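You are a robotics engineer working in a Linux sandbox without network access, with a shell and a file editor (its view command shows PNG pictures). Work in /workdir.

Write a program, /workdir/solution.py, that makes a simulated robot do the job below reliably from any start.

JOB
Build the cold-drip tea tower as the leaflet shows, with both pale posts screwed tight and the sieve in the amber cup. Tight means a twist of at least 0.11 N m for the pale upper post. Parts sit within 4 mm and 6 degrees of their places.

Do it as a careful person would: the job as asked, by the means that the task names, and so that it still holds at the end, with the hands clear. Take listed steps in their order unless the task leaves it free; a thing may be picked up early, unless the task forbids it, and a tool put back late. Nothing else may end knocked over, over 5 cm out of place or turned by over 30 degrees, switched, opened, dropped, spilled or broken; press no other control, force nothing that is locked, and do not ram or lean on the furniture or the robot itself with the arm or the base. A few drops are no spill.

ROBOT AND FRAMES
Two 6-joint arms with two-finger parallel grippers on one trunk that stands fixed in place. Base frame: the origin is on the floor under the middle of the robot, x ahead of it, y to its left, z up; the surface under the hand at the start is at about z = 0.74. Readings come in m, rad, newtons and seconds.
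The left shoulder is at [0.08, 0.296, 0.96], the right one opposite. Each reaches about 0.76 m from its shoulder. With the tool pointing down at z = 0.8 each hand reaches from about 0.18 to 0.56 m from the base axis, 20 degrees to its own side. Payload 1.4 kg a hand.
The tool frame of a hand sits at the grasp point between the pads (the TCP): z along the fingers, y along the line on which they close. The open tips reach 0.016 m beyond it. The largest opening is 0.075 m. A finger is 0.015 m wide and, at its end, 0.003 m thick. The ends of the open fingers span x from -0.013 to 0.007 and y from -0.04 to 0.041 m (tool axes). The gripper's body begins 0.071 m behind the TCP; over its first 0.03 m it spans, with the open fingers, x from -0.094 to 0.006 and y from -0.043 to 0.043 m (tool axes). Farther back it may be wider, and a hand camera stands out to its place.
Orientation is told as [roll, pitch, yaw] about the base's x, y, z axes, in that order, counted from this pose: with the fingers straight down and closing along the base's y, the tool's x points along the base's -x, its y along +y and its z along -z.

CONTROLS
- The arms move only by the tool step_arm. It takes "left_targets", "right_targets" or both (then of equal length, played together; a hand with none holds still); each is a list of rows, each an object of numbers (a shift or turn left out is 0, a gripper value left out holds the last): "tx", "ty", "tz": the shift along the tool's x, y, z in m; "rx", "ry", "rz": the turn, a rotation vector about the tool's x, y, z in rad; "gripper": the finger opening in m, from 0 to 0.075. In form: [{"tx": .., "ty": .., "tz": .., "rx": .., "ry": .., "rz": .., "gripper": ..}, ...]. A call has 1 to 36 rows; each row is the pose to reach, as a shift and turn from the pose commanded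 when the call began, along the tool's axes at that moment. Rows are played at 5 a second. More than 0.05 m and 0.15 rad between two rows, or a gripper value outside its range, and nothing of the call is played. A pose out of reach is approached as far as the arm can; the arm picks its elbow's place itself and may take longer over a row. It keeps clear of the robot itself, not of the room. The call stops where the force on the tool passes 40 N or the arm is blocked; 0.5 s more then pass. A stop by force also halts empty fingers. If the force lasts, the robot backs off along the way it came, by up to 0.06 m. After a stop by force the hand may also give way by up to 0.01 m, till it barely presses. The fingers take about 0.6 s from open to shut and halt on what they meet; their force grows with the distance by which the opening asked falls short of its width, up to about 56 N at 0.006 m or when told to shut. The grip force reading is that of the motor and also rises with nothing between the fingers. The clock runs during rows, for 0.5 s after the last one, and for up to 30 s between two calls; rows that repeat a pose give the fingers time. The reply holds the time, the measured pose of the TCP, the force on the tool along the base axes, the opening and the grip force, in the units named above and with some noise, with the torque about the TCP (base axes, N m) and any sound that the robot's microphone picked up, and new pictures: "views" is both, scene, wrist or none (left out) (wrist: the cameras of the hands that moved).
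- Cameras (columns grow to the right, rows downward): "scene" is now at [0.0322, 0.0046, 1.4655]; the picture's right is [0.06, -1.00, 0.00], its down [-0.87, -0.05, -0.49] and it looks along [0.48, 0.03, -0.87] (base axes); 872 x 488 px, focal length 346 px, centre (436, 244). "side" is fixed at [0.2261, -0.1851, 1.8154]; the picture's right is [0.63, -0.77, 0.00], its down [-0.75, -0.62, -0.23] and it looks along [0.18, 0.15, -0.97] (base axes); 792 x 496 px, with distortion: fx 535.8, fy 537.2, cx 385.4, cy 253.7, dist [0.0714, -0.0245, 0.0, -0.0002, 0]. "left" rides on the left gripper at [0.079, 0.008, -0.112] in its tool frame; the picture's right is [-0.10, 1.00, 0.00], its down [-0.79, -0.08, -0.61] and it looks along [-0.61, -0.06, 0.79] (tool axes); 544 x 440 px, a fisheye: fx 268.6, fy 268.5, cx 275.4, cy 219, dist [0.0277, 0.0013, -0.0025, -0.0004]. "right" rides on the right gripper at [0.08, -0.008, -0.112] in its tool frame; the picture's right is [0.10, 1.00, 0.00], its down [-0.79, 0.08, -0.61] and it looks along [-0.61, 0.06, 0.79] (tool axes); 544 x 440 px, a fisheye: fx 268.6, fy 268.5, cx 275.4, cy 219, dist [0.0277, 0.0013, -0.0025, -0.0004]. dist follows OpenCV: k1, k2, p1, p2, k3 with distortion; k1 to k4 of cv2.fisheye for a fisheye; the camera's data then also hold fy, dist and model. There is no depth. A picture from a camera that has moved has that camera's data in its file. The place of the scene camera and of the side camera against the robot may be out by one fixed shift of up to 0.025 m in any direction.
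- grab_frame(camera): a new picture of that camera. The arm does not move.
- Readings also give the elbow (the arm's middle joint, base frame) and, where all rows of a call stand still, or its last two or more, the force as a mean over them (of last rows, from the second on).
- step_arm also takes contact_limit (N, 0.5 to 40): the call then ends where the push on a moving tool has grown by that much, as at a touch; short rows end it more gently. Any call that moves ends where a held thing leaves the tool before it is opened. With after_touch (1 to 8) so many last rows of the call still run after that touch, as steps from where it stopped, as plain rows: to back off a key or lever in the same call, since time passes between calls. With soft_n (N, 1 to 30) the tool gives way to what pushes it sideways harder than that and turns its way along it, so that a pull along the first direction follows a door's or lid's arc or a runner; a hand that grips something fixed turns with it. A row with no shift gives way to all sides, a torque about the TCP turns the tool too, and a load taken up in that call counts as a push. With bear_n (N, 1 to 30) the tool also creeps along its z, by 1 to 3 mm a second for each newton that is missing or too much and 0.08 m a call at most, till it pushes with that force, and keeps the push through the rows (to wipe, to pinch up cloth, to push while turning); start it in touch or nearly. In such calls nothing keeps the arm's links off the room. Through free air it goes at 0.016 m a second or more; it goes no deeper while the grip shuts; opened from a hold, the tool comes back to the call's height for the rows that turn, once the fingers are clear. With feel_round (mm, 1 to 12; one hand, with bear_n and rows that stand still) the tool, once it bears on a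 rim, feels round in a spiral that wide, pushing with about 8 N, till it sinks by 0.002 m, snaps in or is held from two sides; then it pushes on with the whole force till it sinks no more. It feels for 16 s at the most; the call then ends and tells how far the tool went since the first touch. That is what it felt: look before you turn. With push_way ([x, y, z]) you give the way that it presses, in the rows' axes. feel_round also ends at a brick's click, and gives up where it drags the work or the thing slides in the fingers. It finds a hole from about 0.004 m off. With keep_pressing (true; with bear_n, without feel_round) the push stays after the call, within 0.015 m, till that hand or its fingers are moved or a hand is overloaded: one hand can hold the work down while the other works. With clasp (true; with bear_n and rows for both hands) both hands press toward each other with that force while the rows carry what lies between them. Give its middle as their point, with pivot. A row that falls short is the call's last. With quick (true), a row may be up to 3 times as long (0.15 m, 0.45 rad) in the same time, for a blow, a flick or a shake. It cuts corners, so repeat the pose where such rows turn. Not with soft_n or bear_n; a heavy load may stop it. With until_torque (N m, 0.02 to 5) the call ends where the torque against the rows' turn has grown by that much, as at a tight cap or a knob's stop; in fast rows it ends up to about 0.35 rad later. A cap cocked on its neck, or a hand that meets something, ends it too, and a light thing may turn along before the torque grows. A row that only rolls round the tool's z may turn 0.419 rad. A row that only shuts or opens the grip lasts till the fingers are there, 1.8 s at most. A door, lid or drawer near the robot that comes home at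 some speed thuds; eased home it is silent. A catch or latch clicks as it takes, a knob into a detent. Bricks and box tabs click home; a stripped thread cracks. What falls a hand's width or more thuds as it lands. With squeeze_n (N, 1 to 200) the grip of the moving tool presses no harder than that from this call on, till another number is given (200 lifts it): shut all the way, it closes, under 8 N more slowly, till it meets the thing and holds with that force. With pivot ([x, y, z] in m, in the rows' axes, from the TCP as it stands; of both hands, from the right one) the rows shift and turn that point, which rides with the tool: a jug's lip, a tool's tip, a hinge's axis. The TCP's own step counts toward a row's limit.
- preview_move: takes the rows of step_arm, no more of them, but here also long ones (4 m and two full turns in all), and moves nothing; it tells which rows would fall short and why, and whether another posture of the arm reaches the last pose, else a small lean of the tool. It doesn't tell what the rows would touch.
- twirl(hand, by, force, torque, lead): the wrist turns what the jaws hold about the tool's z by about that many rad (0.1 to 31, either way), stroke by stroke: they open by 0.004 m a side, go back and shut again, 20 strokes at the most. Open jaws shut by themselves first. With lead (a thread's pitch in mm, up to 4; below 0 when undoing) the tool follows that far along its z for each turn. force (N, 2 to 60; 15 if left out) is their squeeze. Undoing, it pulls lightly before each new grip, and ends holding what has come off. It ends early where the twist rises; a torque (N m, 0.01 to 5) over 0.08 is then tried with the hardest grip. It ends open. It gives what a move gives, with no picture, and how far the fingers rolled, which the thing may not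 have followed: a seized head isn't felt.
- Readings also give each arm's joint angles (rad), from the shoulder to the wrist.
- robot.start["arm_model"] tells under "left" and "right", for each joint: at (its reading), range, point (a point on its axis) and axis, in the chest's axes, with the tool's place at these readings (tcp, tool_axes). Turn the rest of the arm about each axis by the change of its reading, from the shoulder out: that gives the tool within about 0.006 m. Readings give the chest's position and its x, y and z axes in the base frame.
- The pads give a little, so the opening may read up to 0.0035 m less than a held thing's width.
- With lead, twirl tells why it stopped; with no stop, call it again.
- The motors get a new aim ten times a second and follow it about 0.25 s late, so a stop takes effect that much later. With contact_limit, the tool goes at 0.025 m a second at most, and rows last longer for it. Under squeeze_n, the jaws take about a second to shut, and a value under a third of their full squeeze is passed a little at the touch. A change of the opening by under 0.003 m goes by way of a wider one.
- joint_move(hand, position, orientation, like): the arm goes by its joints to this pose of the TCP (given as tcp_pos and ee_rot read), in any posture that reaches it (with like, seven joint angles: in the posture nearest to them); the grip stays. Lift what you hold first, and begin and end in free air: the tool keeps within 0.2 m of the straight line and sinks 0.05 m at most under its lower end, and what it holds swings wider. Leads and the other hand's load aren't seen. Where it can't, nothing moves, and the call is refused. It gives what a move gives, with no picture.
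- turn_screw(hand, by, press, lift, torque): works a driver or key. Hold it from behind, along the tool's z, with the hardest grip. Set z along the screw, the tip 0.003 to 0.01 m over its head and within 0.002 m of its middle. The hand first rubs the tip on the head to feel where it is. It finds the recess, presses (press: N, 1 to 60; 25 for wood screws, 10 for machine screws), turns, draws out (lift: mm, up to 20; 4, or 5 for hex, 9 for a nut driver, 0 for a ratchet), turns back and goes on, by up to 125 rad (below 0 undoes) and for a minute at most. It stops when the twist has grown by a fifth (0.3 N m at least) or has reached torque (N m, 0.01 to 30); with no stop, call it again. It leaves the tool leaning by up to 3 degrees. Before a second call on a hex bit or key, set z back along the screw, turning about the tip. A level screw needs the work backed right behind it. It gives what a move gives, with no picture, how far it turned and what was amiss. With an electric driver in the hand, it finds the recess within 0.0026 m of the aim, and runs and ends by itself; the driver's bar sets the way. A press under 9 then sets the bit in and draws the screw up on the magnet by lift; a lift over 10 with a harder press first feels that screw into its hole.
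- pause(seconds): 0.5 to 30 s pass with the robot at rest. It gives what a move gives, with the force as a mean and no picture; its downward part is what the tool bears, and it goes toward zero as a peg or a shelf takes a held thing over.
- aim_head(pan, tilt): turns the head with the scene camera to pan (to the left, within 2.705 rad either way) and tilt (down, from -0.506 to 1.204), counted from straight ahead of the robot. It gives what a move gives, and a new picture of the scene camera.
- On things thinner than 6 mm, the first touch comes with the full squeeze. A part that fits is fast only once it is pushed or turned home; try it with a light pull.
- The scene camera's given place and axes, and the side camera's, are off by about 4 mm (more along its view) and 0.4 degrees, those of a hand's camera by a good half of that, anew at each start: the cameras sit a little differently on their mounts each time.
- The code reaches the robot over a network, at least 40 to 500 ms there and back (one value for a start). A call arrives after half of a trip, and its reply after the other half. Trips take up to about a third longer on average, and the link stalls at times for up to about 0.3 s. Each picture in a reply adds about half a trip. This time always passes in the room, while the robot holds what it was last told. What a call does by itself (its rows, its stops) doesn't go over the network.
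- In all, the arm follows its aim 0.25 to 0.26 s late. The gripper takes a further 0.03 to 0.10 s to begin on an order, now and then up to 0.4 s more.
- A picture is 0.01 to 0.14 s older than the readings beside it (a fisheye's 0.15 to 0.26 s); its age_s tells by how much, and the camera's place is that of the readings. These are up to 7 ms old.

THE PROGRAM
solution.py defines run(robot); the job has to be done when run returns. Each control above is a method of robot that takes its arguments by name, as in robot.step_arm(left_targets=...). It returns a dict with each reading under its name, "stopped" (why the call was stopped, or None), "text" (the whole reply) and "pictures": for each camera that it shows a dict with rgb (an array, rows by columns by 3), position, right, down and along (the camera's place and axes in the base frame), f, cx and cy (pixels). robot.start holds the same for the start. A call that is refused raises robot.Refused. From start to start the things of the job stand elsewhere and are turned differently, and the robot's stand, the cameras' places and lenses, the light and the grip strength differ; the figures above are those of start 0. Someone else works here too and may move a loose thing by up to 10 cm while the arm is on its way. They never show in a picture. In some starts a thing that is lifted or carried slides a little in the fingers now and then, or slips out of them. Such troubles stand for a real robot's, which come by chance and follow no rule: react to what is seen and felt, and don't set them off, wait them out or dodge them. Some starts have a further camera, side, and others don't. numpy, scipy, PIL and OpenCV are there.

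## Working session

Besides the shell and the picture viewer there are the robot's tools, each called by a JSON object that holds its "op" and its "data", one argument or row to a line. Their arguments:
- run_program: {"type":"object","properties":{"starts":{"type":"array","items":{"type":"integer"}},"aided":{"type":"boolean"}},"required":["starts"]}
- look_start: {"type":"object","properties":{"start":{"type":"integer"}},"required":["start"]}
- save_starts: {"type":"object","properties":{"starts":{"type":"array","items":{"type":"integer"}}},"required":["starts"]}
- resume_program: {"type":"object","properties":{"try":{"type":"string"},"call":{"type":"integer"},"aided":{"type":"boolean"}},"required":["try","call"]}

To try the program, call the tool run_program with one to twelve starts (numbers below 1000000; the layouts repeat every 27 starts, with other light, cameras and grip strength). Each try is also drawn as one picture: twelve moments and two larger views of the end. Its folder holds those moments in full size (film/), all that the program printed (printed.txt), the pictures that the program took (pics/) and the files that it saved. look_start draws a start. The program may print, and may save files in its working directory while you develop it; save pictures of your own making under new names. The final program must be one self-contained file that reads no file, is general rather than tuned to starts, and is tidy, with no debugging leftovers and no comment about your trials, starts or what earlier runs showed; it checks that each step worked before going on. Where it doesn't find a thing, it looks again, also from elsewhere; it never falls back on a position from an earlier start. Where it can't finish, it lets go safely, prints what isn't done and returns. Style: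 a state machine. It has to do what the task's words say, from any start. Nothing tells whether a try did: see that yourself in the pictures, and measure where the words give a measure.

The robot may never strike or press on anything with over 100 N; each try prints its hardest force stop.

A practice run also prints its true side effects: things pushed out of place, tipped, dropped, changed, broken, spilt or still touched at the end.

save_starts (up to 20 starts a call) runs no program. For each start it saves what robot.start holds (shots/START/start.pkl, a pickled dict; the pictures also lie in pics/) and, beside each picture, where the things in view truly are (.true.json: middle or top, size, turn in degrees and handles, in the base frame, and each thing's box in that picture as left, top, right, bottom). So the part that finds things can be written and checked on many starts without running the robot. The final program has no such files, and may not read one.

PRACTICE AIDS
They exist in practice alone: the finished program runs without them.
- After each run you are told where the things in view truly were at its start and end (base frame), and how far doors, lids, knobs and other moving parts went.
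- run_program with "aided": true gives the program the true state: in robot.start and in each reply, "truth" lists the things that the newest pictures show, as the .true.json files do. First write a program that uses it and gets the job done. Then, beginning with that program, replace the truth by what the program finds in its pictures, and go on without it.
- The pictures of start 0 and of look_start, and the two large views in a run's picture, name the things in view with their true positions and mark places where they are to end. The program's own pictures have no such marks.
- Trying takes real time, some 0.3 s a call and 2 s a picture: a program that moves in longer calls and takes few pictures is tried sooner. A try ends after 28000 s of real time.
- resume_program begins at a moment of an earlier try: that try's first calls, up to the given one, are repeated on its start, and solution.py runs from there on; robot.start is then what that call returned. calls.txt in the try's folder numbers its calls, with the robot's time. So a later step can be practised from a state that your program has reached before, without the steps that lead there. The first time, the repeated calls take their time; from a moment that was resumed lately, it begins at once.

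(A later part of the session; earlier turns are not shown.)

```bash
cd /workdir; cat mod/a_geometry.py mod/b_shapes.py
```

```text
import collections
import functools
import itertools

import cv2
import numpy as np
from scipy.sparse.csgraph import dijkstra
from scipy.spatial.distance import cdist
from scipy.spatial.transform import Rotation

# ---------------------------------------------------------------- poses and kinematics

TABLE = 0.74
MM, DEG = 0.001, np.pi / 180
SIDE = {"left": 1.0, "right": -1.0}
DOWN = np.diag([-1.0, 1.0, -1.0])
UP = np.array([0.0, 0.0, 1.0])
UPPER_ARM, FOREARM, FOREARM_BEND = 0.264, np.hypot(0.245, 0.06), np.arctan2(0.06, 0.245)
JOINT_AXES = (2, 1, 1, 1, 0, 2)
JOINT_LOW = np.array([-1.9, -1.45, 0.25, -1.49, -1.49, -2.01])
JOINT_HIGH = np.array([1.9, 2.0, 2.95, 1.49, 1.49, 2.01])
RANDOM = np.random.default_rng(0)


def norm(v):
    return np.sqrt((v * v).sum(-1))


def unit(v):
    v = np.asarray(v, float)
    return v / (norm(v)[..., None] + 1e-12)


def pose(R, p):
    R, p = np.asarray(R, float), np.asarray(p, float)
    T = np.zeros(np.broadcast_shapes(R.shape[:-2], p.shape[:-1]) + (4, 4))
    T[..., :3, :3], T[..., :3, 3], T[..., 3, 3] = R, p, 1
    return T


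def turn(axis, angle):
    """The pose that turns about a coordinate axis (0, 1 or 2)."""
    angle = np.asarray(angle, float)
    T = np.zeros(angle.shape + (4, 4))
    i, j = (axis + 1) % 3, (axis + 2) % 3
    T[..., axis, axis] = T[..., 3, 3] = 1
    T[..., i, i] = T[..., j, j] = np.cos(angle)
    T[..., j, i], T[..., i, j] = np.sin(angle), -np.sin(angle)
    return T


def shift(x=0.0, y=0.0, z=0.0):
    return pose(np.eye(3), np.stack(np.broadcast_arrays(x, y, z), -1))


def inv(T):
    Rt = np.swapaxes(T[..., :3, :3], -1, -2)
    return pose(Rt, -(Rt @ T[..., :3, 3:])[..., 0])


def apply(T, points):
    """Points (n, 3) under one pose or a stack of poses."""
    return points @ np.swapaxes(T[..., :3, :3], -1, -2) + T[..., None, :3, 3]


def twist(v):
    """The pose with shift v[:3] and rotation vector v[3:]."""
    return pose(Rotation.from_rotvec(v[..., 3:]).as_matrix(), v[..., :3])


def between(A, B):
    """Shift and rotation vector from pose A to pose B, in A's axes."""
    D = inv(A) @ B
    return np.concatenate([D[..., :3, 3], Rotation.from_matrix(D[..., :3, :3]).as_rotvec()], -1)


def nudge(T, v):
    """T shifted by v[:3] and turned by v[3:] about its own origin, both in the outer axes."""
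    return pose(twist(v)[..., :3, :3] @ T[:3, :3], T[:3, 3] + v[..., :3])


def adjoint(R, p):
    """Maps a twist given in axes R at point p to the outer axes and origin."""
    A = np.zeros((6, 6))
    A[:3, :3] = A[3:, 3:] = R
    A[:3, 3:] = np.cross(p, R.T).T
    return A


def lean(T):
    """The angle between a pose's z axis and the vertical."""
    return np.arccos(np.clip(T[..., 2, 2], -1, 1))


def heading(T):
    return np.arctan2(T[..., 1, 0], T[..., 0, 0])


def upright(T):
    return shift(*T[:3, 3]) @ turn(2, heading(T))


def wrap(angle, period=2 * np.pi):
    return (angle + period / 2) % period - period / 2


def tool_pose(point, azimuth=0.0, tilt=0.0, spin=0.0):
    """The tool at a point, leaning by tilt from straight down so that it points along azimuth."""
    return pose(np.eye(3), point) @ turn(2, azimuth) @ turn(1, -tilt) @ turn(2, spin) @ pose(DOWN, np.zeros(3))


def shoulder(side):
    return np.array([0.06, 0.3 * SIDE[side], 0.96])


def links(side, q):
    """The frames of the six links and of the tool for joint angles q."""
    offsets = (shoulder(side), (0.02, 0, 0), (0, 0, UPPER_ARM), (0.245, 0, 0.06), (0, 0, -0.074), (0, 0, 0))
    angles = q - np.array([0, 0, np.pi / 2, np.pi / 2, 0, 0])
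    T, frames = np.eye(4), []
    for k in range(6):
        T = T @ shift(*offsets[k]) @ turn(JOINT_AXES[k], angles[..., k])
        frames.append(T)
    return frames + [T @ pose(DOWN, (-0.044, 0, -0.1663))]


def joints(side, T):
    """Joint angles for tool poses, with NaN where a pose is out of reach."""
    R = T[..., :3, :3]
    wrist = T[..., :3, 3] + R @ np.array([-0.044, 0, -0.1663]) - shoulder(side)
    swing = np.arctan2(wrist[..., 1], wrist[..., 0])
    M = turn(2, -swing)[..., :3, :3] @ R @ DOWN
    pitch = np.arctan2(M[..., 0, 2], M[..., 2, 2])
    r = np.hypot(wrist[..., 0], wrist[..., 1]) + 0.074 * np.sin(pitch) - 0.02
    z = wrist[..., 2] + 0.074 * np.cos(pitch)
    c = (r * r + z * z - UPPER_ARM ** 2 - FOREARM ** 2) / (2 * UPPER_ARM * FOREARM)
    bend = np.arccos(np.where(abs(c) <= 1, c, np.nan))
    lift = np.arctan2(r, z) - np.arctan2(FOREARM * np.sin(bend), UPPER_ARM + FOREARM * np.cos(bend))
    elbow = bend + FOREARM_BEND
    return np.stack([swing, lift, elbow, pitch - lift - elbow + np.pi, -np.arcsin(np.clip(M[..., 1, 2], -1, 1)),
                     np.arctan2(M[..., 1, 0], M[..., 1, 1])], -1)


def joint_room(q):
    """The least angle left to a joint's end or to the stretched elbow; negative out of reach."""
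    room = np.minimum((q - JOINT_LOW).min(-1), (JOINT_HIGH - q).min(-1))
    return np.nan_to_num(np.minimum(room, 0.5 * (q[..., 2] - FOREARM_BEND - 0.3)), nan=-1.0)
from a_geometry import *

# ---------------------------------------------------------------- the shapes of things

# How red, green and blue usually change from the inside of an outline to its outside.
NEUTRAL, DARK, HOLLOW = (0, 0, 0), (1, 1, 1), (-1, -1, -1)
BLUE, AMBER, BRASS, WHITE = (1, 0, -0.3), (-0.2, 0.6, 0.8), (-0.5, -0.6, 0.7), (0, -0.3, -1)


class Shape:
    """A rigid body as solids (for clearance and hiding) and edges (for matching), all in mm."""

    def __init__(self, tone=NEUTRAL, opaque=True, spacing=2.0):
        self.tone, self.opaque, self.spacing = tone, opaque, spacing
        self.solids = np.zeros((0, 8))
        self.curves = np.zeros((0, 17))
        self.walls = []

    def solid(self, z0, z1, r=0.0, hole=None, half=(0, 0), at=(0, 0)):
        """Adds an upright prism: a rectangle widened by r, with a round hole if given."""
        row = [*at, (z0 + z1) / 2, *half, (z1 - z0) / 2, r, hole or -1e3]
        self.solids = np.vstack([self.solids, np.array(row) * MM])
        centre, reach = self.solids[:, :3], self.solids[:, 3:6] + self.solids[:, 6:7] * [1, 1, 0]
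        self.low, self.high = (centre - reach).min(0), (centre + reach).max(0)
        self.middle, self.radius = (self.low + self.high) / 2, norm(self.high - self.low) / 2
        return self

    def curve(self, points, along, faces, outline=1.0, crease=0.0, tone=None, keep=None):
        """Adds an edge between two faces, with its weights as an outline and as a crease."""
        columns = [points * MM, along, *faces, unit(self.tone if tone is None else tone), [outline, crease]]
        rows = np.hstack([np.broadcast_to(c, (len(points), np.shape(c)[-1])) for c in columns])
        self.curves = np.vstack([self.curves, rows if keep is None else rows[keep(points)]])

    def line(self, a, b, faces, **looks):
        a, b = np.array(a, float), np.array(b, float)
        n = max(2, int(norm(b - a) / self.spacing))
        self.curve(a + (np.arange(n)[:, None] + 0.5) / n * (b - a), unit(b - a), faces, **looks)

    def lathe(self, profile, sides=0, half=(0, 0), at=(0, 0), ribs=0.0, **looks):
        """Adds the edges of a profile of (radius, height, crease weight), swept round or with flat sides.

        The profile has the material on its left; its first and last corner get no edge of their own.
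        """
        corners = np.array([c[:2] for c in profile], float)
        steps = unit(np.diff(corners, axis=0))
        normals = np.c_[steps[:, 1], -steps[:, 0]]
        centre = np.array([*at, 0.0])

        def outward(angle, radial=1.0, up=0.0):
            return np.stack(np.broadcast_arrays(radial * np.cos(angle), radial * np.sin(angle), up), -1)

        def corner(k, r, z):
            angle = (k + 0.5) * 2 * np.pi / sides
            return centre + outward(angle, r / np.cos(np.pi / sides), z) + np.sign(outward(angle)) * [*half, 0]

        for i in range(1, len(profile) - 1):
            r, z, crease = profile[i]
            convex = steps[i - 1, 0] * steps[i, 1] >= steps[i - 1, 1] * steps[i, 0]
            weights = dict(looks, outline=float(convex), crease=crease)
            for k in range(sides):
                faces = [outward(k * 2 * np.pi / sides, *n) for n in normals[i - 1:i + 1]]
                self.line(corner(k - 1, r, z), corner(k, r, z), faces, **weights)
            if not sides:
                angle = np.linspace(0, 2 * np.pi, max(12, int(2 * np.pi * r / self.spacing)), endpoint=False)
                faces = [outward(angle, *n) for n in normals[i - 1:i + 1]]
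                self.curve(centre + outward(angle, r, z), outward(angle + np.pi / 2), faces, **weights)
        for a, b, n in zip(corners, corners[1:], normals):
            if n[0] < 0.3 or b[1] - a[1] < 2.5:
                continue
            for k in range(sides):
                faces = [outward(j * 2 * np.pi / sides, *n) for j in (k, k + 1)]
                self.line(corner(k, *a), corner(k, *b), faces, crease=ribs, **looks)
            if not sides:
                self.walls.append((centre * MM, a * MM, b * MM, unit(looks.get("tone", self.tone))))
        return self

    def distance(self, points):
        """The signed distance of points (in the shape's frame) from its solids."""
        x, y, z = points[..., 0], points[..., 1], points[..., 2]
        least = np.full(x.shape, np.inf)
        for cx, cy, cz, hx, hy, hz, r, hole in self.solids:
            dx, dy, dz = abs(x - cx) - hx, abs(y - cy) - hy, abs(z - cz) - hz
            flat = np.hypot(np.maximum(dx, 0), np.maximum(dy, 0)) + np.minimum(np.maximum(dx, dy), 0) - r
            if hole > 0:
                flat = np.maximum(flat, hole - np.hypot(x - cx, y - cy))
            least = np.minimum(least, np.hypot(np.maximum(flat, 0), np.maximum(dz, 0))
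                               + np.minimum(np.maximum(flat, dz), 0))
        return least

    def spheres(self):
        """Spheres (centre and radius) that stand in for the shape while it is carried."""
        axes = [np.arange(a + 2 * MM, b, 2 * MM) for a, b in zip(self.low, self.high)]
        points = np.stack(np.meshgrid(*axes), -1).reshape(-1, 3)
        depth = -self.distance(points)
        points, depth, balls = points[depth > 0], depth[depth > 0], []
        while len(points):
            k = depth.argmax()
            balls.append((*points[k], depth[k] + MM))
            far = norm(points - points[k]) > depth[k] + 8 * MM
            points, depth = points[far], depth[far]
        return np.array(balls)

    def edges(self, eye):
        """The edge points that face an eye: rows of point, tangent, outward way, tone, weight, is outline."""
        c = self.curves
        sight = unit(eye - c[:, :3])
        first, second = (c[:, 6:9] * sight).sum(1), (c[:, 9:12] * sight).sum(1)
        outline = first * second <= 0
        weight = np.where(outline, c[:, 15], c[:, 16] * np.where(first > 0, 1.0, 0.0 if self.opaque else 0.5))
        weight = weight * (abs((c[:, 3:6] * sight).sum(1)) < 0.97)
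        rows = [np.c_[c[:, :6], c[:, 6:9] + c[:, 9:12], c[:, 12:15] * outline[:, None], weight, outline]]
        for centre, a, b, tone in self.walls:
            offset = eye - centre
            touch = (a[0] + (b[0] - a[0]) / (b[1] - a[1]) * (eye[2] - a[1])) / (norm(offset[:2]) + 1e-9)
            if abs(touch) < 0.97:
                n = max(2, int(norm(b - a) / (self.spacing * MM)))
                r, z = (a + (np.arange(n)[:, None] + 0.5) / n * (b - a)).T
                for angle in np.arctan2(offset[1], offset[0]) + np.arccos(touch) * np.array([-1, 1]):
                    out = np.array([np.cos(angle), np.sin(angle), 0])
                    rest = np.r_[unit((b[0] - a[0]) * out + (b[1] - a[1]) * UP), out, tone, 1.0, 1.0]
                    rows.append(np.c_[centre + r[:, None] * out + z[:, None] * UP, np.tile(rest, (n, 1))])
        rows = np.vstack(rows)
        return rows[rows[:, 12] > 0]


class Finger(Shape):
    """A finger in the tool's axes, with its pad at y = 0 and its back toward +y."""

    ALONG = np.array([-71, -55, -40, -20, -13, 0, 14.5]) * MM
    REAR = np.array([-94, -90, -61, -35, -27, -15, -4]) * MM
    BACK = np.array([24, 24, 18, 9.6, 6.7, 4.4, 2.2]) * MM
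    FRONT = 0.0075

    def __init__(self):
        super().__init__(DARK, opaque=False)
        self.solid(-71, 15, half=(51, 12.5), at=(-43.5, 12))
        self.line((7.5, 21.3, -48), (7.5, 6.7, -13), ((1, 0, 0), (-1, 0.01, 0)))
        self.line((7.5, 6.7, -13), (7.5, 2.3, 12), ((1, 0, 0), (-1, 0.01, 0)))
        self.line((7.5, 0.6, 13.3), (7.5, 1.5, 13.3), ((1, 0, 0), (0, 0, 1)), outline=2.0)
        self.line((-34.5, 0.9, -20), (-14.5, -0.8, 0), ((0, -1, 0), (0, 0.99, 0)))
        self.line((-14.5, -0.8, 0), (-5, -0.5, 12), ((0, -1, 0), (0, 0.99, 0)))

    def distance(self, points):
        x, y, z = points[..., 0], points[..., 1], points[..., 2]
        return np.max([x - self.FRONT, 0.7 * (np.interp(z, self.ALONG, self.REAR) - x), -y,
                       y - np.interp(z, self.ALONG, self.BACK), z - self.ALONG[-1], self.ALONG[0] - z], 0)

    def spheres(self):
        balls = []
        for z in np.array([13.5, 9, 4, -2, -9, -17, -26, -37, -49, -61]) * MM:
            r = max(np.interp(z, self.ALONG, self.BACK) / 2, 2 * MM)
            front, rear = self.FRONT - r, np.interp(z, self.ALONG, self.REAR) + r
            balls += [(x, r, z, r) for x in np.linspace(rear, front, int((front - rear) / (r + 5 * MM)) + 2)]
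        return np.array(balls)


FINGER = Finger()
# Spheres on the arm, by the index of the frame that carries them (6 is the tool).
ARM_BALLS = {
    1: [(0, 0, z, 48) for z in (130, 200, 264)],
    2: [(x, 0, 60, 44) for x in (0, 60, 120, 180, 245)],
    3: [(0, 0, -35, 38), (0, 0, -74, 38), (55, 0, -74, 38)],
    6: [(x, y, -84, 17) for x in (-78, -55, -32, -9) for y in (-30, 0, 30)]
       + [(-44, 0, -108, 33), (-44, 0, -136, 33), (5, 0, -112, 10), (28, 0, -112, 10), (52, 0, -112, 10)],
}
CAMERA_BALL = (86, 8, -120, 26)
PLATE = Shape().solid(775, 893, half=(135, 420), at=(30, 0)).solid(0, 893, half=(100, 200))
PLATE.solid(893, 1500, 35, at=(-50, 0)).solid(893, 975, 52, at=(60, 300)).solid(893, 975, 52, at=(60, -300))
```

```bash
cd /workdir; cat mod/b_parts.py mod/c_belief.py
```

```text
from b_shapes import *

# ---------------------------------------------------------------- the parts of the tower and what stands around

WAYS = 24
SPAN = 62


def grips(width, heights, depths=(0,), x=0, azimuths=(0,), tilts=range(0, 136, 15)):
    """Manners of gripping across an upright axis at x: the tool's pose and the width between the pads.

    The axis crosses the pads at the given height, and by the given depth beyond the grasp point.
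    """
    return [(tool_pose((x * MM, 0, z * MM), azimuth * DEG, tilt * DEG, spin) @ shift(-depth * MM / 3, 0, -depth * MM),
             width * MM)
            for z, depth, azimuth, tilt, spin in itertools.product(heights, depths, azimuths, tilts, (0, np.pi))
            if tilt or not spin]


def part(shape, name, manners, flats=WAYS, fold=WAYS, squeeze=25):
    """Makes a shape a part: it can be gripped from so many ways round, and fits its place in fold ways."""
    rounds = turn(2, np.arange(WAYS) * 2 * np.pi / WAYS)
    shape.grasps, shape.widths = np.array([rounds @ T for T, _ in manners]), np.array([w for _, w in manners])
    shape.name, shape.fold, shape.squeeze = name, fold, squeeze
    shape.ways = np.arange(WAYS) % (WAYS // flats) == 0
    return shape


def make_plinth():
    shape = Shape(DARK, spacing=3).solid(0, 25, half=(85.5, 52.4)).solid(0, 5, half=(87, 54.5))
    shape.solid(25, 30, 32.3, hole=29.5)
    shape.lathe([(0, 5), (0, 25.1, 0.3), (-9, 25.1)], 4, (85.5, 52.4))
    shape.lathe([(-9, 0), (0, 0, 0), (0, 2)], 4, (86, 54.1))
    shape.lathe([(32.3, 28), (32.3, 29.8, 0), (29.5, 29.8)], tone=BRASS)
    shape.lathe([(31, 25.1), (32.3, 25.1, 0), (32.3, 27)], tone=BRASS)
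    shape.lathe([(32.3, 29.9), (29.5, 29.9, 0), (29.5, 25)], tone=BRASS)
    for x in (-SPAN, SPAN):
        shape.lathe([(9.5, 25.1), (7.5, 25.1, 0.5), (7.5, 9)], 4, at=(x, 0), tone=HOLLOW)
    shape.name = "plinth"
    return shape


def make_beaker():
    shape = Shape(opaque=False).solid(0, 58, 27.2, hole=25.2).solid(0, 3, 27.2)
    shape.lathe([(0, 0), (26.8, 0, 0.3), (27.2, 43.3, 0.8), (27.2, 51.3, 0.8), (27.2, 57.8, 0.3), (25.2, 57.8, 0.3),
                 (25.2, 3)])
    return part(shape, "beaker", grips(54, (32, 44)))


def make_cup():
    shape = Shape(AMBER, False).solid(22, 60, 26.7, hole=23.9).solid(0, 24, 20.7)
    shape.lathe([(0, 0), (16.5, 0, 0), (20.7, 6, 0), (20.7, 21.8, 0), (26.7, 21.8, 0), (26.7, 49.7, 0.6),
                 (26.7, 55.8, 0.6), (26.7, 59.7, 0.4), (23.9, 59.7, 0.4), (23.9, 22)])
    return part(shape, "amber cup", grips(53, (38, 47), (0, 6)))


def make_flask():
    shape = Shape(BLUE, False).solid(23.5, 72.6, 28.8, hole=25.8).solid(9.3, 26, 20.8).solid(0, 10, 4)
    shape.lathe([(0, 9.3), (17.2, 9.3, 0), (20.8, 13.6, 0), (20.8, 23.3, 0), (28.8, 23.3, 0), (28.8, 60.5, 0.6),
                 (28.8, 66.6, 0.6), (28.8, 72.5, 0.4), (25.8, 72.5, 0.4), (25.8, 24)])
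    return part(shape, "blue flask", grips(57.5, (42, 54)))


def make_lid():
    shape = Shape().solid(0, 6.6, 25).solid(6.6, 11, 28.9).solid(11, 27.6, 9.3)
    shape.lathe([(0, 0), (24.5, 0, 0), (25, 6.6, 0), (28.9, 6.6, 0.5), (28.9, 10.7, 0.6), (9, 12.6, 0.6),
                 (9.4, 26.3, 0.3), (7.9, 27.5, 0), (0, 27.5)])
    return part(shape, "lid", grips(18.5, (21, 23), (5, 8)))


def make_sieve():
    shape = Shape().solid(0, 3.5, 22.7).solid(3.5, 34.3, 2.9).solid(34.3, 49.5, 7)
    shape.lathe([(0, 0), (22.6, 0, 0.5), (22.6, 3.5, 0.6), (2.9, 3.5, 0), (2.9, 34.3)])
    shape.lathe([(2.9, 34.3), (7, 34.3, 0), (7, 48.7, 0), (0, 48.7)], tone=DARK)
    return part(shape, "sieve", grips(14, (43,), (3, 7)))


def make_dark_post():
    shape = Shape(DARK).solid(0, 16, half=(7, 7)).solid(16, 96.3, 10.5).solid(96.3, 121, 3.8)
    shape.lathe([(0, 0), (7, 0, 0.2), (7, 16)], 4, ribs=0.2)
    shape.lathe([(7, 16), (10.5, 16, 0.2), (10.5, 96.3, 0.3), (0, 96.3)], 8, ribs=0.2)
    shape.lathe([(10.5, 96.3), (3.65, 96.3, 0.6), (3.65, 118.6, 0), (2.5, 120.3, 0), (0, 120.3)], tone=NEUTRAL)
    return part(shape, "dark post", grips(21, (60, 80)), 8, 4, 40)


def make_pale_post():
    shape = Shape().solid(0, 77.6, 10.6).solid(77.6, 94, 3.8)
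    shape.lathe([(0, 0), (11, 0, 0.5), (11, 13.6, 0.8), (11, 14.6)], tone=BRASS)
    shape.lathe([(10.5, 13.6), (10.5, 77.5, 0.4), (0, 77.5)], 8, ribs=0.3)
    shape.lathe([(10.5, 77.5), (3.8, 77.5, 0.6), (3.8, 90.5, 0), (2.6, 93.1, 0), (0, 93.1)], tone=BRASS)
    return part(shape, "pale post", grips(21, (42, 60)), 8, WAYS, 40)


def make_yoke():
    def off_bar(points):
        return (abs(points[:, 1]) > 12.4) | (abs(points[:, 0]) > SPAN)

    shape = Shape(DARK).solid(0, 11.6, 29.9, hole=21.9)
    shape.lathe([(22, 0), (29.9, 0, 0.3), (29.9, 11.5, 0.3), (22, 11.5)], keep=off_bar)
    shape.lathe([(30, 11.5), (21.9, 11.5, 0.3), (21.9, 0, 0.3), (30, 0)])
    for k in (-1, 1):
        end = (k * SPAN, 0)
        shape.solid(0, 11.6, 14.4, hole=4.9, at=end).solid(0, 11.6, half=(14, 11.9), at=(k * 39, 0))
        shape.lathe([(5, 0), (14.4, 0, 0.3), (14.4, 11.5, 0.3), (5, 11.5)], at=end, keep=off_bar)
        shape.lathe([(14, 11.5), (4.9, 11.5, 0.6), (4.9, 0, 0.6), (14, 0)], at=end, tone=NEUTRAL)
        for y, (z, up) in itertools.product((-1, 1), ((0.3, -1), (11.2, 1))):
            shape.line((k * 29, y * 11.85, z), (k * 52, y * 11.85, z), ((0, y, 0), (0, 0, up)), crease=0.3)
    tilts = (0, 15, 30, 38, 45)
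    manners = grips(59.5, (8, 9.5), (9,), 0, range(-50, 51, 10), tilts)
    manners += [m for x in (-SPAN, SPAN) for m in grips(28.7, (8, 9.5), (9,), x, range(-30, 31, 10), tilts)]
    return part(shape, "yoke", manners, 2, 2, 50)


def make_board():
    shape = Shape(WHITE, spacing=5).solid(0, 7.5, half=(135, 100))
    for k in (-1, 1):
        shape.solid(0, 10.6, half=(2, 99), at=(k * 132.2, 0)).solid(0, 10.6, half=(134, 2), at=(0, k * 97))
    shape.name = "board"
    return shape.lathe([(-9, 0), (0, 0, 0), (0, 10.6, 0), (-4, 10.6)], 4, (134.2, 99.1))


def make_rack():
    shape = Shape(spacing=3).solid(8, 26, half=(49.7, 17.8), at=(-65, 65))
    shape.name = "rack"
    return shape.lathe([(0, 8), (0, 25.7, 1), (-9, 25.7)], 4, (49.7, 17.8), (-65, 65))


def make_stand():
    shape = Shape().solid(8, 19.5, 22.1, hole=8.8, at=(87.5, 47.2))
    shape.name = "stand"
    return shape.lathe([(22.1, 8), (22.1, 19.1, 1), (8.8, 19.1, 1), (8.8, 8)], at=(87.5, 47.2))


def make_leaflet(top=60):
    shape = Shape(opaque=False, spacing=8)
    for k in range(8):
        front = -96 + (top + 96) * k / 8
        shape.solid(33 * k, 33 * (k + 1), half=(210, (96 - front) / 2), at=(0, (96 + front) / 2))
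    corners = np.array([(-210, -96, 4), (210, -96, 4), (210, top, 265), (-210, top, 265)])
    face = unit((0, -261, top + 96))
    for a, b in zip(corners, np.roll(corners, -1, 0)):
        out = unit(np.cross(b - a, face))
        shape.line(a, b, (0.02 * out + face, 0.02 * out - face), tone=WHITE)
    shape.name = "leaflet"
    return shape


PLINTH, BEAKER, CUP, FLASK, LID, SIEVE = make_plinth(), make_beaker(), make_cup(), make_flask(), make_lid(), make_sieve()
DARK_POST, PALE_POST, YOKE = make_dark_post(), make_pale_post(), make_yoke()
BOARD, RACK, STAND, LEAFLET = make_board(), make_rack(), make_stand(), make_leaflet()

# A step puts a part on the plinth or on the parts of earlier steps, at x and z (mm) in their frame.
# The part enters that deep (mm) into what holds it.
Step = collections.namedtuple("Step", "name shape on x z entry")
STEPS = (
    Step("beaker", BEAKER, ("plinth",), 0, 26, 5),
    Step("first dark post", DARK_POST, ("plinth",), SPAN, 9.5, 16.5),
    Step("second dark post", DARK_POST, ("plinth",), -SPAN, 9.5, 16.5),
    Step("lower yoke", YOKE, ("first dark post", "second dark post"), 0, 96.3, 25),
    Step("first pale post", PALE_POST, ("first dark post",), 0, 113.5, 8),
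    Step("second pale post", PALE_POST, ("second dark post",), 0, 113.5, 8),
    Step("amber cup", CUP, ("lower yoke",), 0, -10, 22),
    Step("sieve", SIEVE, ("amber cup",), 0, 24, 36),
    Step("upper yoke", YOKE, ("first pale post", "second pale post"), 0, 77.6, 16),
    Step("blue flask", FLASK, ("upper yoke",), 0, -11.5, 23),
    Step("lid", LID, ("blue flask",), 0, 66, 7),
)
from b_parts import *

# ---------------------------------------------------------------- what the program believes


class Belief:
    """A joint Gaussian over the corrections of all things, hands and cameras."""

    def __init__(self):
        self.mean, self.cov = np.zeros(0), np.zeros((0, 0))

    def add(self, sigmas):
        n, k = len(self.mean), len(sigmas)
        self.mean, self.cov = np.pad(self.mean, (0, k)), np.pad(self.cov, (0, k))
        self.reset(slice(n, n + k), np.diag(np.square(sigmas)))
        return slice(n, n + k)

    def reset(self, slot, cov):
        self.mean[slot], self.cov[slot], self.cov[:, slot] = 0, 0, 0
        self.cov[slot, slot] = cov

    def fade(self, slot, keep, sigmas):
        """Lets a part of the state drift toward zero mean and these sigmas."""
        self.mean[slot] *= keep
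        self.cov[slot] *= keep[:, None]
        self.cov[:, slot] *= keep
        self.cov[slot, slot] += np.diag((1 - keep ** 2) * sigmas ** 2)


def unsure(shifts, turns):
    """The covariance of a pose that is unsure by these mm and degrees along and about its axes."""
    return np.diag(np.square(np.r_[np.array(shifts) * MM, np.array(turns) * DEG]) + 1e-12)


def spread(across, height, tilt, yaw):
    return unsure((across, across, height), (tilt, tilt, yaw))


class Body:
    """A rigid thing or a camera: a pose in its parent's frame (or the room's) with an unsure correction."""

    def __init__(self, belief, name, shape=None):
        self.belief, self.name, self.shape = belief, name, shape
        self.slot = belief.add(np.zeros(6))
        self.base, self.parent = None, None

    def put(self, T, cov, parent=None, frame=None):
        """Sets the pose in the room anew; from now on the body moves with its parent."""
        self.base, self.parent = (inv(parent.world()) @ T if parent else T), parent
        self.belief.reset(self.slot, 0)
        self.loosen(cov, frame)
        return self

    def loosen(self, cov, frame=None):
        """Makes the pose less sure, by a covariance in the given frame or in the room's axes."""
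        frame = shift(*self.world()[:3, 3]) if frame is None else frame
        A = np.linalg.solve(self.own_motion(), adjoint(frame[:3, :3], frame[:3, 3]))
        self.belief.cov[self.slot, self.slot] += A @ cov @ A.T

    def local(self):
        return nudge(self.base, self.belief.mean[self.slot])

    def world(self):
        return self.parent.world() @ self.local() if self.parent else self.local()

    def own_motion(self):
        return adjoint(self.parent.world()[:3, :3] if self.parent else np.eye(3), self.world()[:3, 3])

    def motion(self):
        """How the body's twist in the room depends on the state."""
        A = self.parent.motion() if self.parent else np.zeros((6, len(self.belief.mean)))
        A[:, self.slot] += self.own_motion()
        return A


class Hand:
    """An arm's readings and how its true joints differ from them: by offsets, by sag and by play."""

    OFFSET = np.array([1.2, 1.0, 1.0, 1.5, 1.5, 3.5]) * DEG
    SAG, SAG_SIGMA = np.array([0.07, 0.15, 0.3]) * DEG, np.array([0.04, 0.12, 0.4]) * DEG
    PLAY = np.array([0.15, 0.12, 0.15, 0.4, 0.4, 0.25]) * DEG
    MASSES = ((1, (0, 0, 0.132), 1.47), (2, (0.12, 0, 0.05), 0.98), (3, (0, 0, -0.05), 0.47),
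              (4, (0, 0, -0.02), 0.4), (5, (0, 0, -0.08), 0.7))

    def __init__(self, belief, side, reply):
        self.belief, self.side, self.held = belief, side, None
        self.offset, self.sag, self.play = belief.add(self.OFFSET), belief.add(self.SAG_SIGMA), belief.add(self.PLAY)
        self.note(reply)
        self.seen_at, self.command = self.q, self.read
        mount = inv(self.read) @ picture_pose(reply["pictures"][side])
        self.pads = [Body(belief, "finger", FINGER) for _ in range(2)]
        self.camera = Body(belief, side).put(self.world() @ mount, spread(2.5, 2.5, 0.3, 0.3), self)

    def note(self, reply):
        rotation = Rotation.from_euler("xyz", reply[self.side + "_ee_rot"]).as_matrix()
        self.read = pose(rotation @ DOWN, reply[self.side + "_tcp_pos"])
        self.q = joints(self.side, self.read)
        self.gap = reply[self.side + "_finger_gap"]
        self.force, self.torque = np.array(reply[self.side + "_wrist_force"]), np.array(reply[self.side + "_ft_torque"])

    def drift(self):
        """The play in the joints changes as they move."""
        self.belief.fade(self.play, 0.97 * np.exp(-abs(self.q - self.seen_at) / 0.1), self.PLAY)
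        self.seen_at = self.q

    def loads(self, q):
        """The torques of the arm's weight on its three pitching joints."""
        frames = links(self.side, q)
        torques = np.zeros(q.shape[:-1] + (3,))
        for j, (k, centre, mass) in itertools.product((1, 2, 3), self.MASSES):
            if k >= j:
                lever = apply(frames[k], np.array([centre]))[..., 0, :] - frames[j][..., :3, 3]
                torques[..., j - 1] += 9.81 * mass * (lever * frames[0][..., :3, 0]).sum(-1)
        return torques

    def error(self, q):
        mean = self.belief.mean
        error = np.zeros(q.shape) + mean[self.offset] + mean[self.play]
        error[..., 1:4] += (self.SAG + mean[self.sag]) * self.loads(q)
        return error

    def true_q(self):
        return self.q + self.error(self.q)

    def world(self):
        return links(self.side, self.true_q())[-1]

    def reading(self, q):
        """The joint readings at which the true joints are at q."""
        return q - self.error(q - self.error(q))

    def motion(self):
        frames = links(self.side, self.true_q())
        axes = np.array([frame[:3, axis] for frame, axis in zip(frames, JOINT_AXES)])
        J = np.c_[np.cross([frame[:3, 3] for frame in frames[:6]], axes), axes].T
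        A = np.zeros((6, len(self.belief.mean)))
        A[:, self.offset], A[:, self.play], A[:, self.sag] = J, J, J[:, 1:4] * self.loads(self.q)
        return A

    def finger_poses(self):
        T = self.world()
        return [T @ np.diag([1.0, k, 1.0, 1.0]) @ shift(y=self.gap / 2) for k in (1, -1)]

    def balls(self, q, gap=None):
        """Centres and radii of spheres on the arm at true joints q; the fingers' too if a gap is given."""
        frames = links(self.side, q)
        groups = [(k, np.array(balls) * MM) for k, balls in ARM_BALLS.items()]
        groups.append((6, np.array([CAMERA_BALL]) * [1, SIDE[self.side], 1, 1] * MM))
        if gap is not None:
            groups += [(6, (FINGER.spheres + [0, gap / 2, 0, 0]) * [1, k, 1, 1]) for k in (1, -1)]
        return (np.concatenate([apply(frames[k], balls[:, :3]) for k, balls in groups], -2),
                np.concatenate([balls[:, 3] for _, balls in groups]))


def picture_pose(picture):
    u, _, v = np.linalg.svd(np.c_[picture["right"], picture["down"], picture["along"]])
    return pose(u @ v, picture["position"])
```

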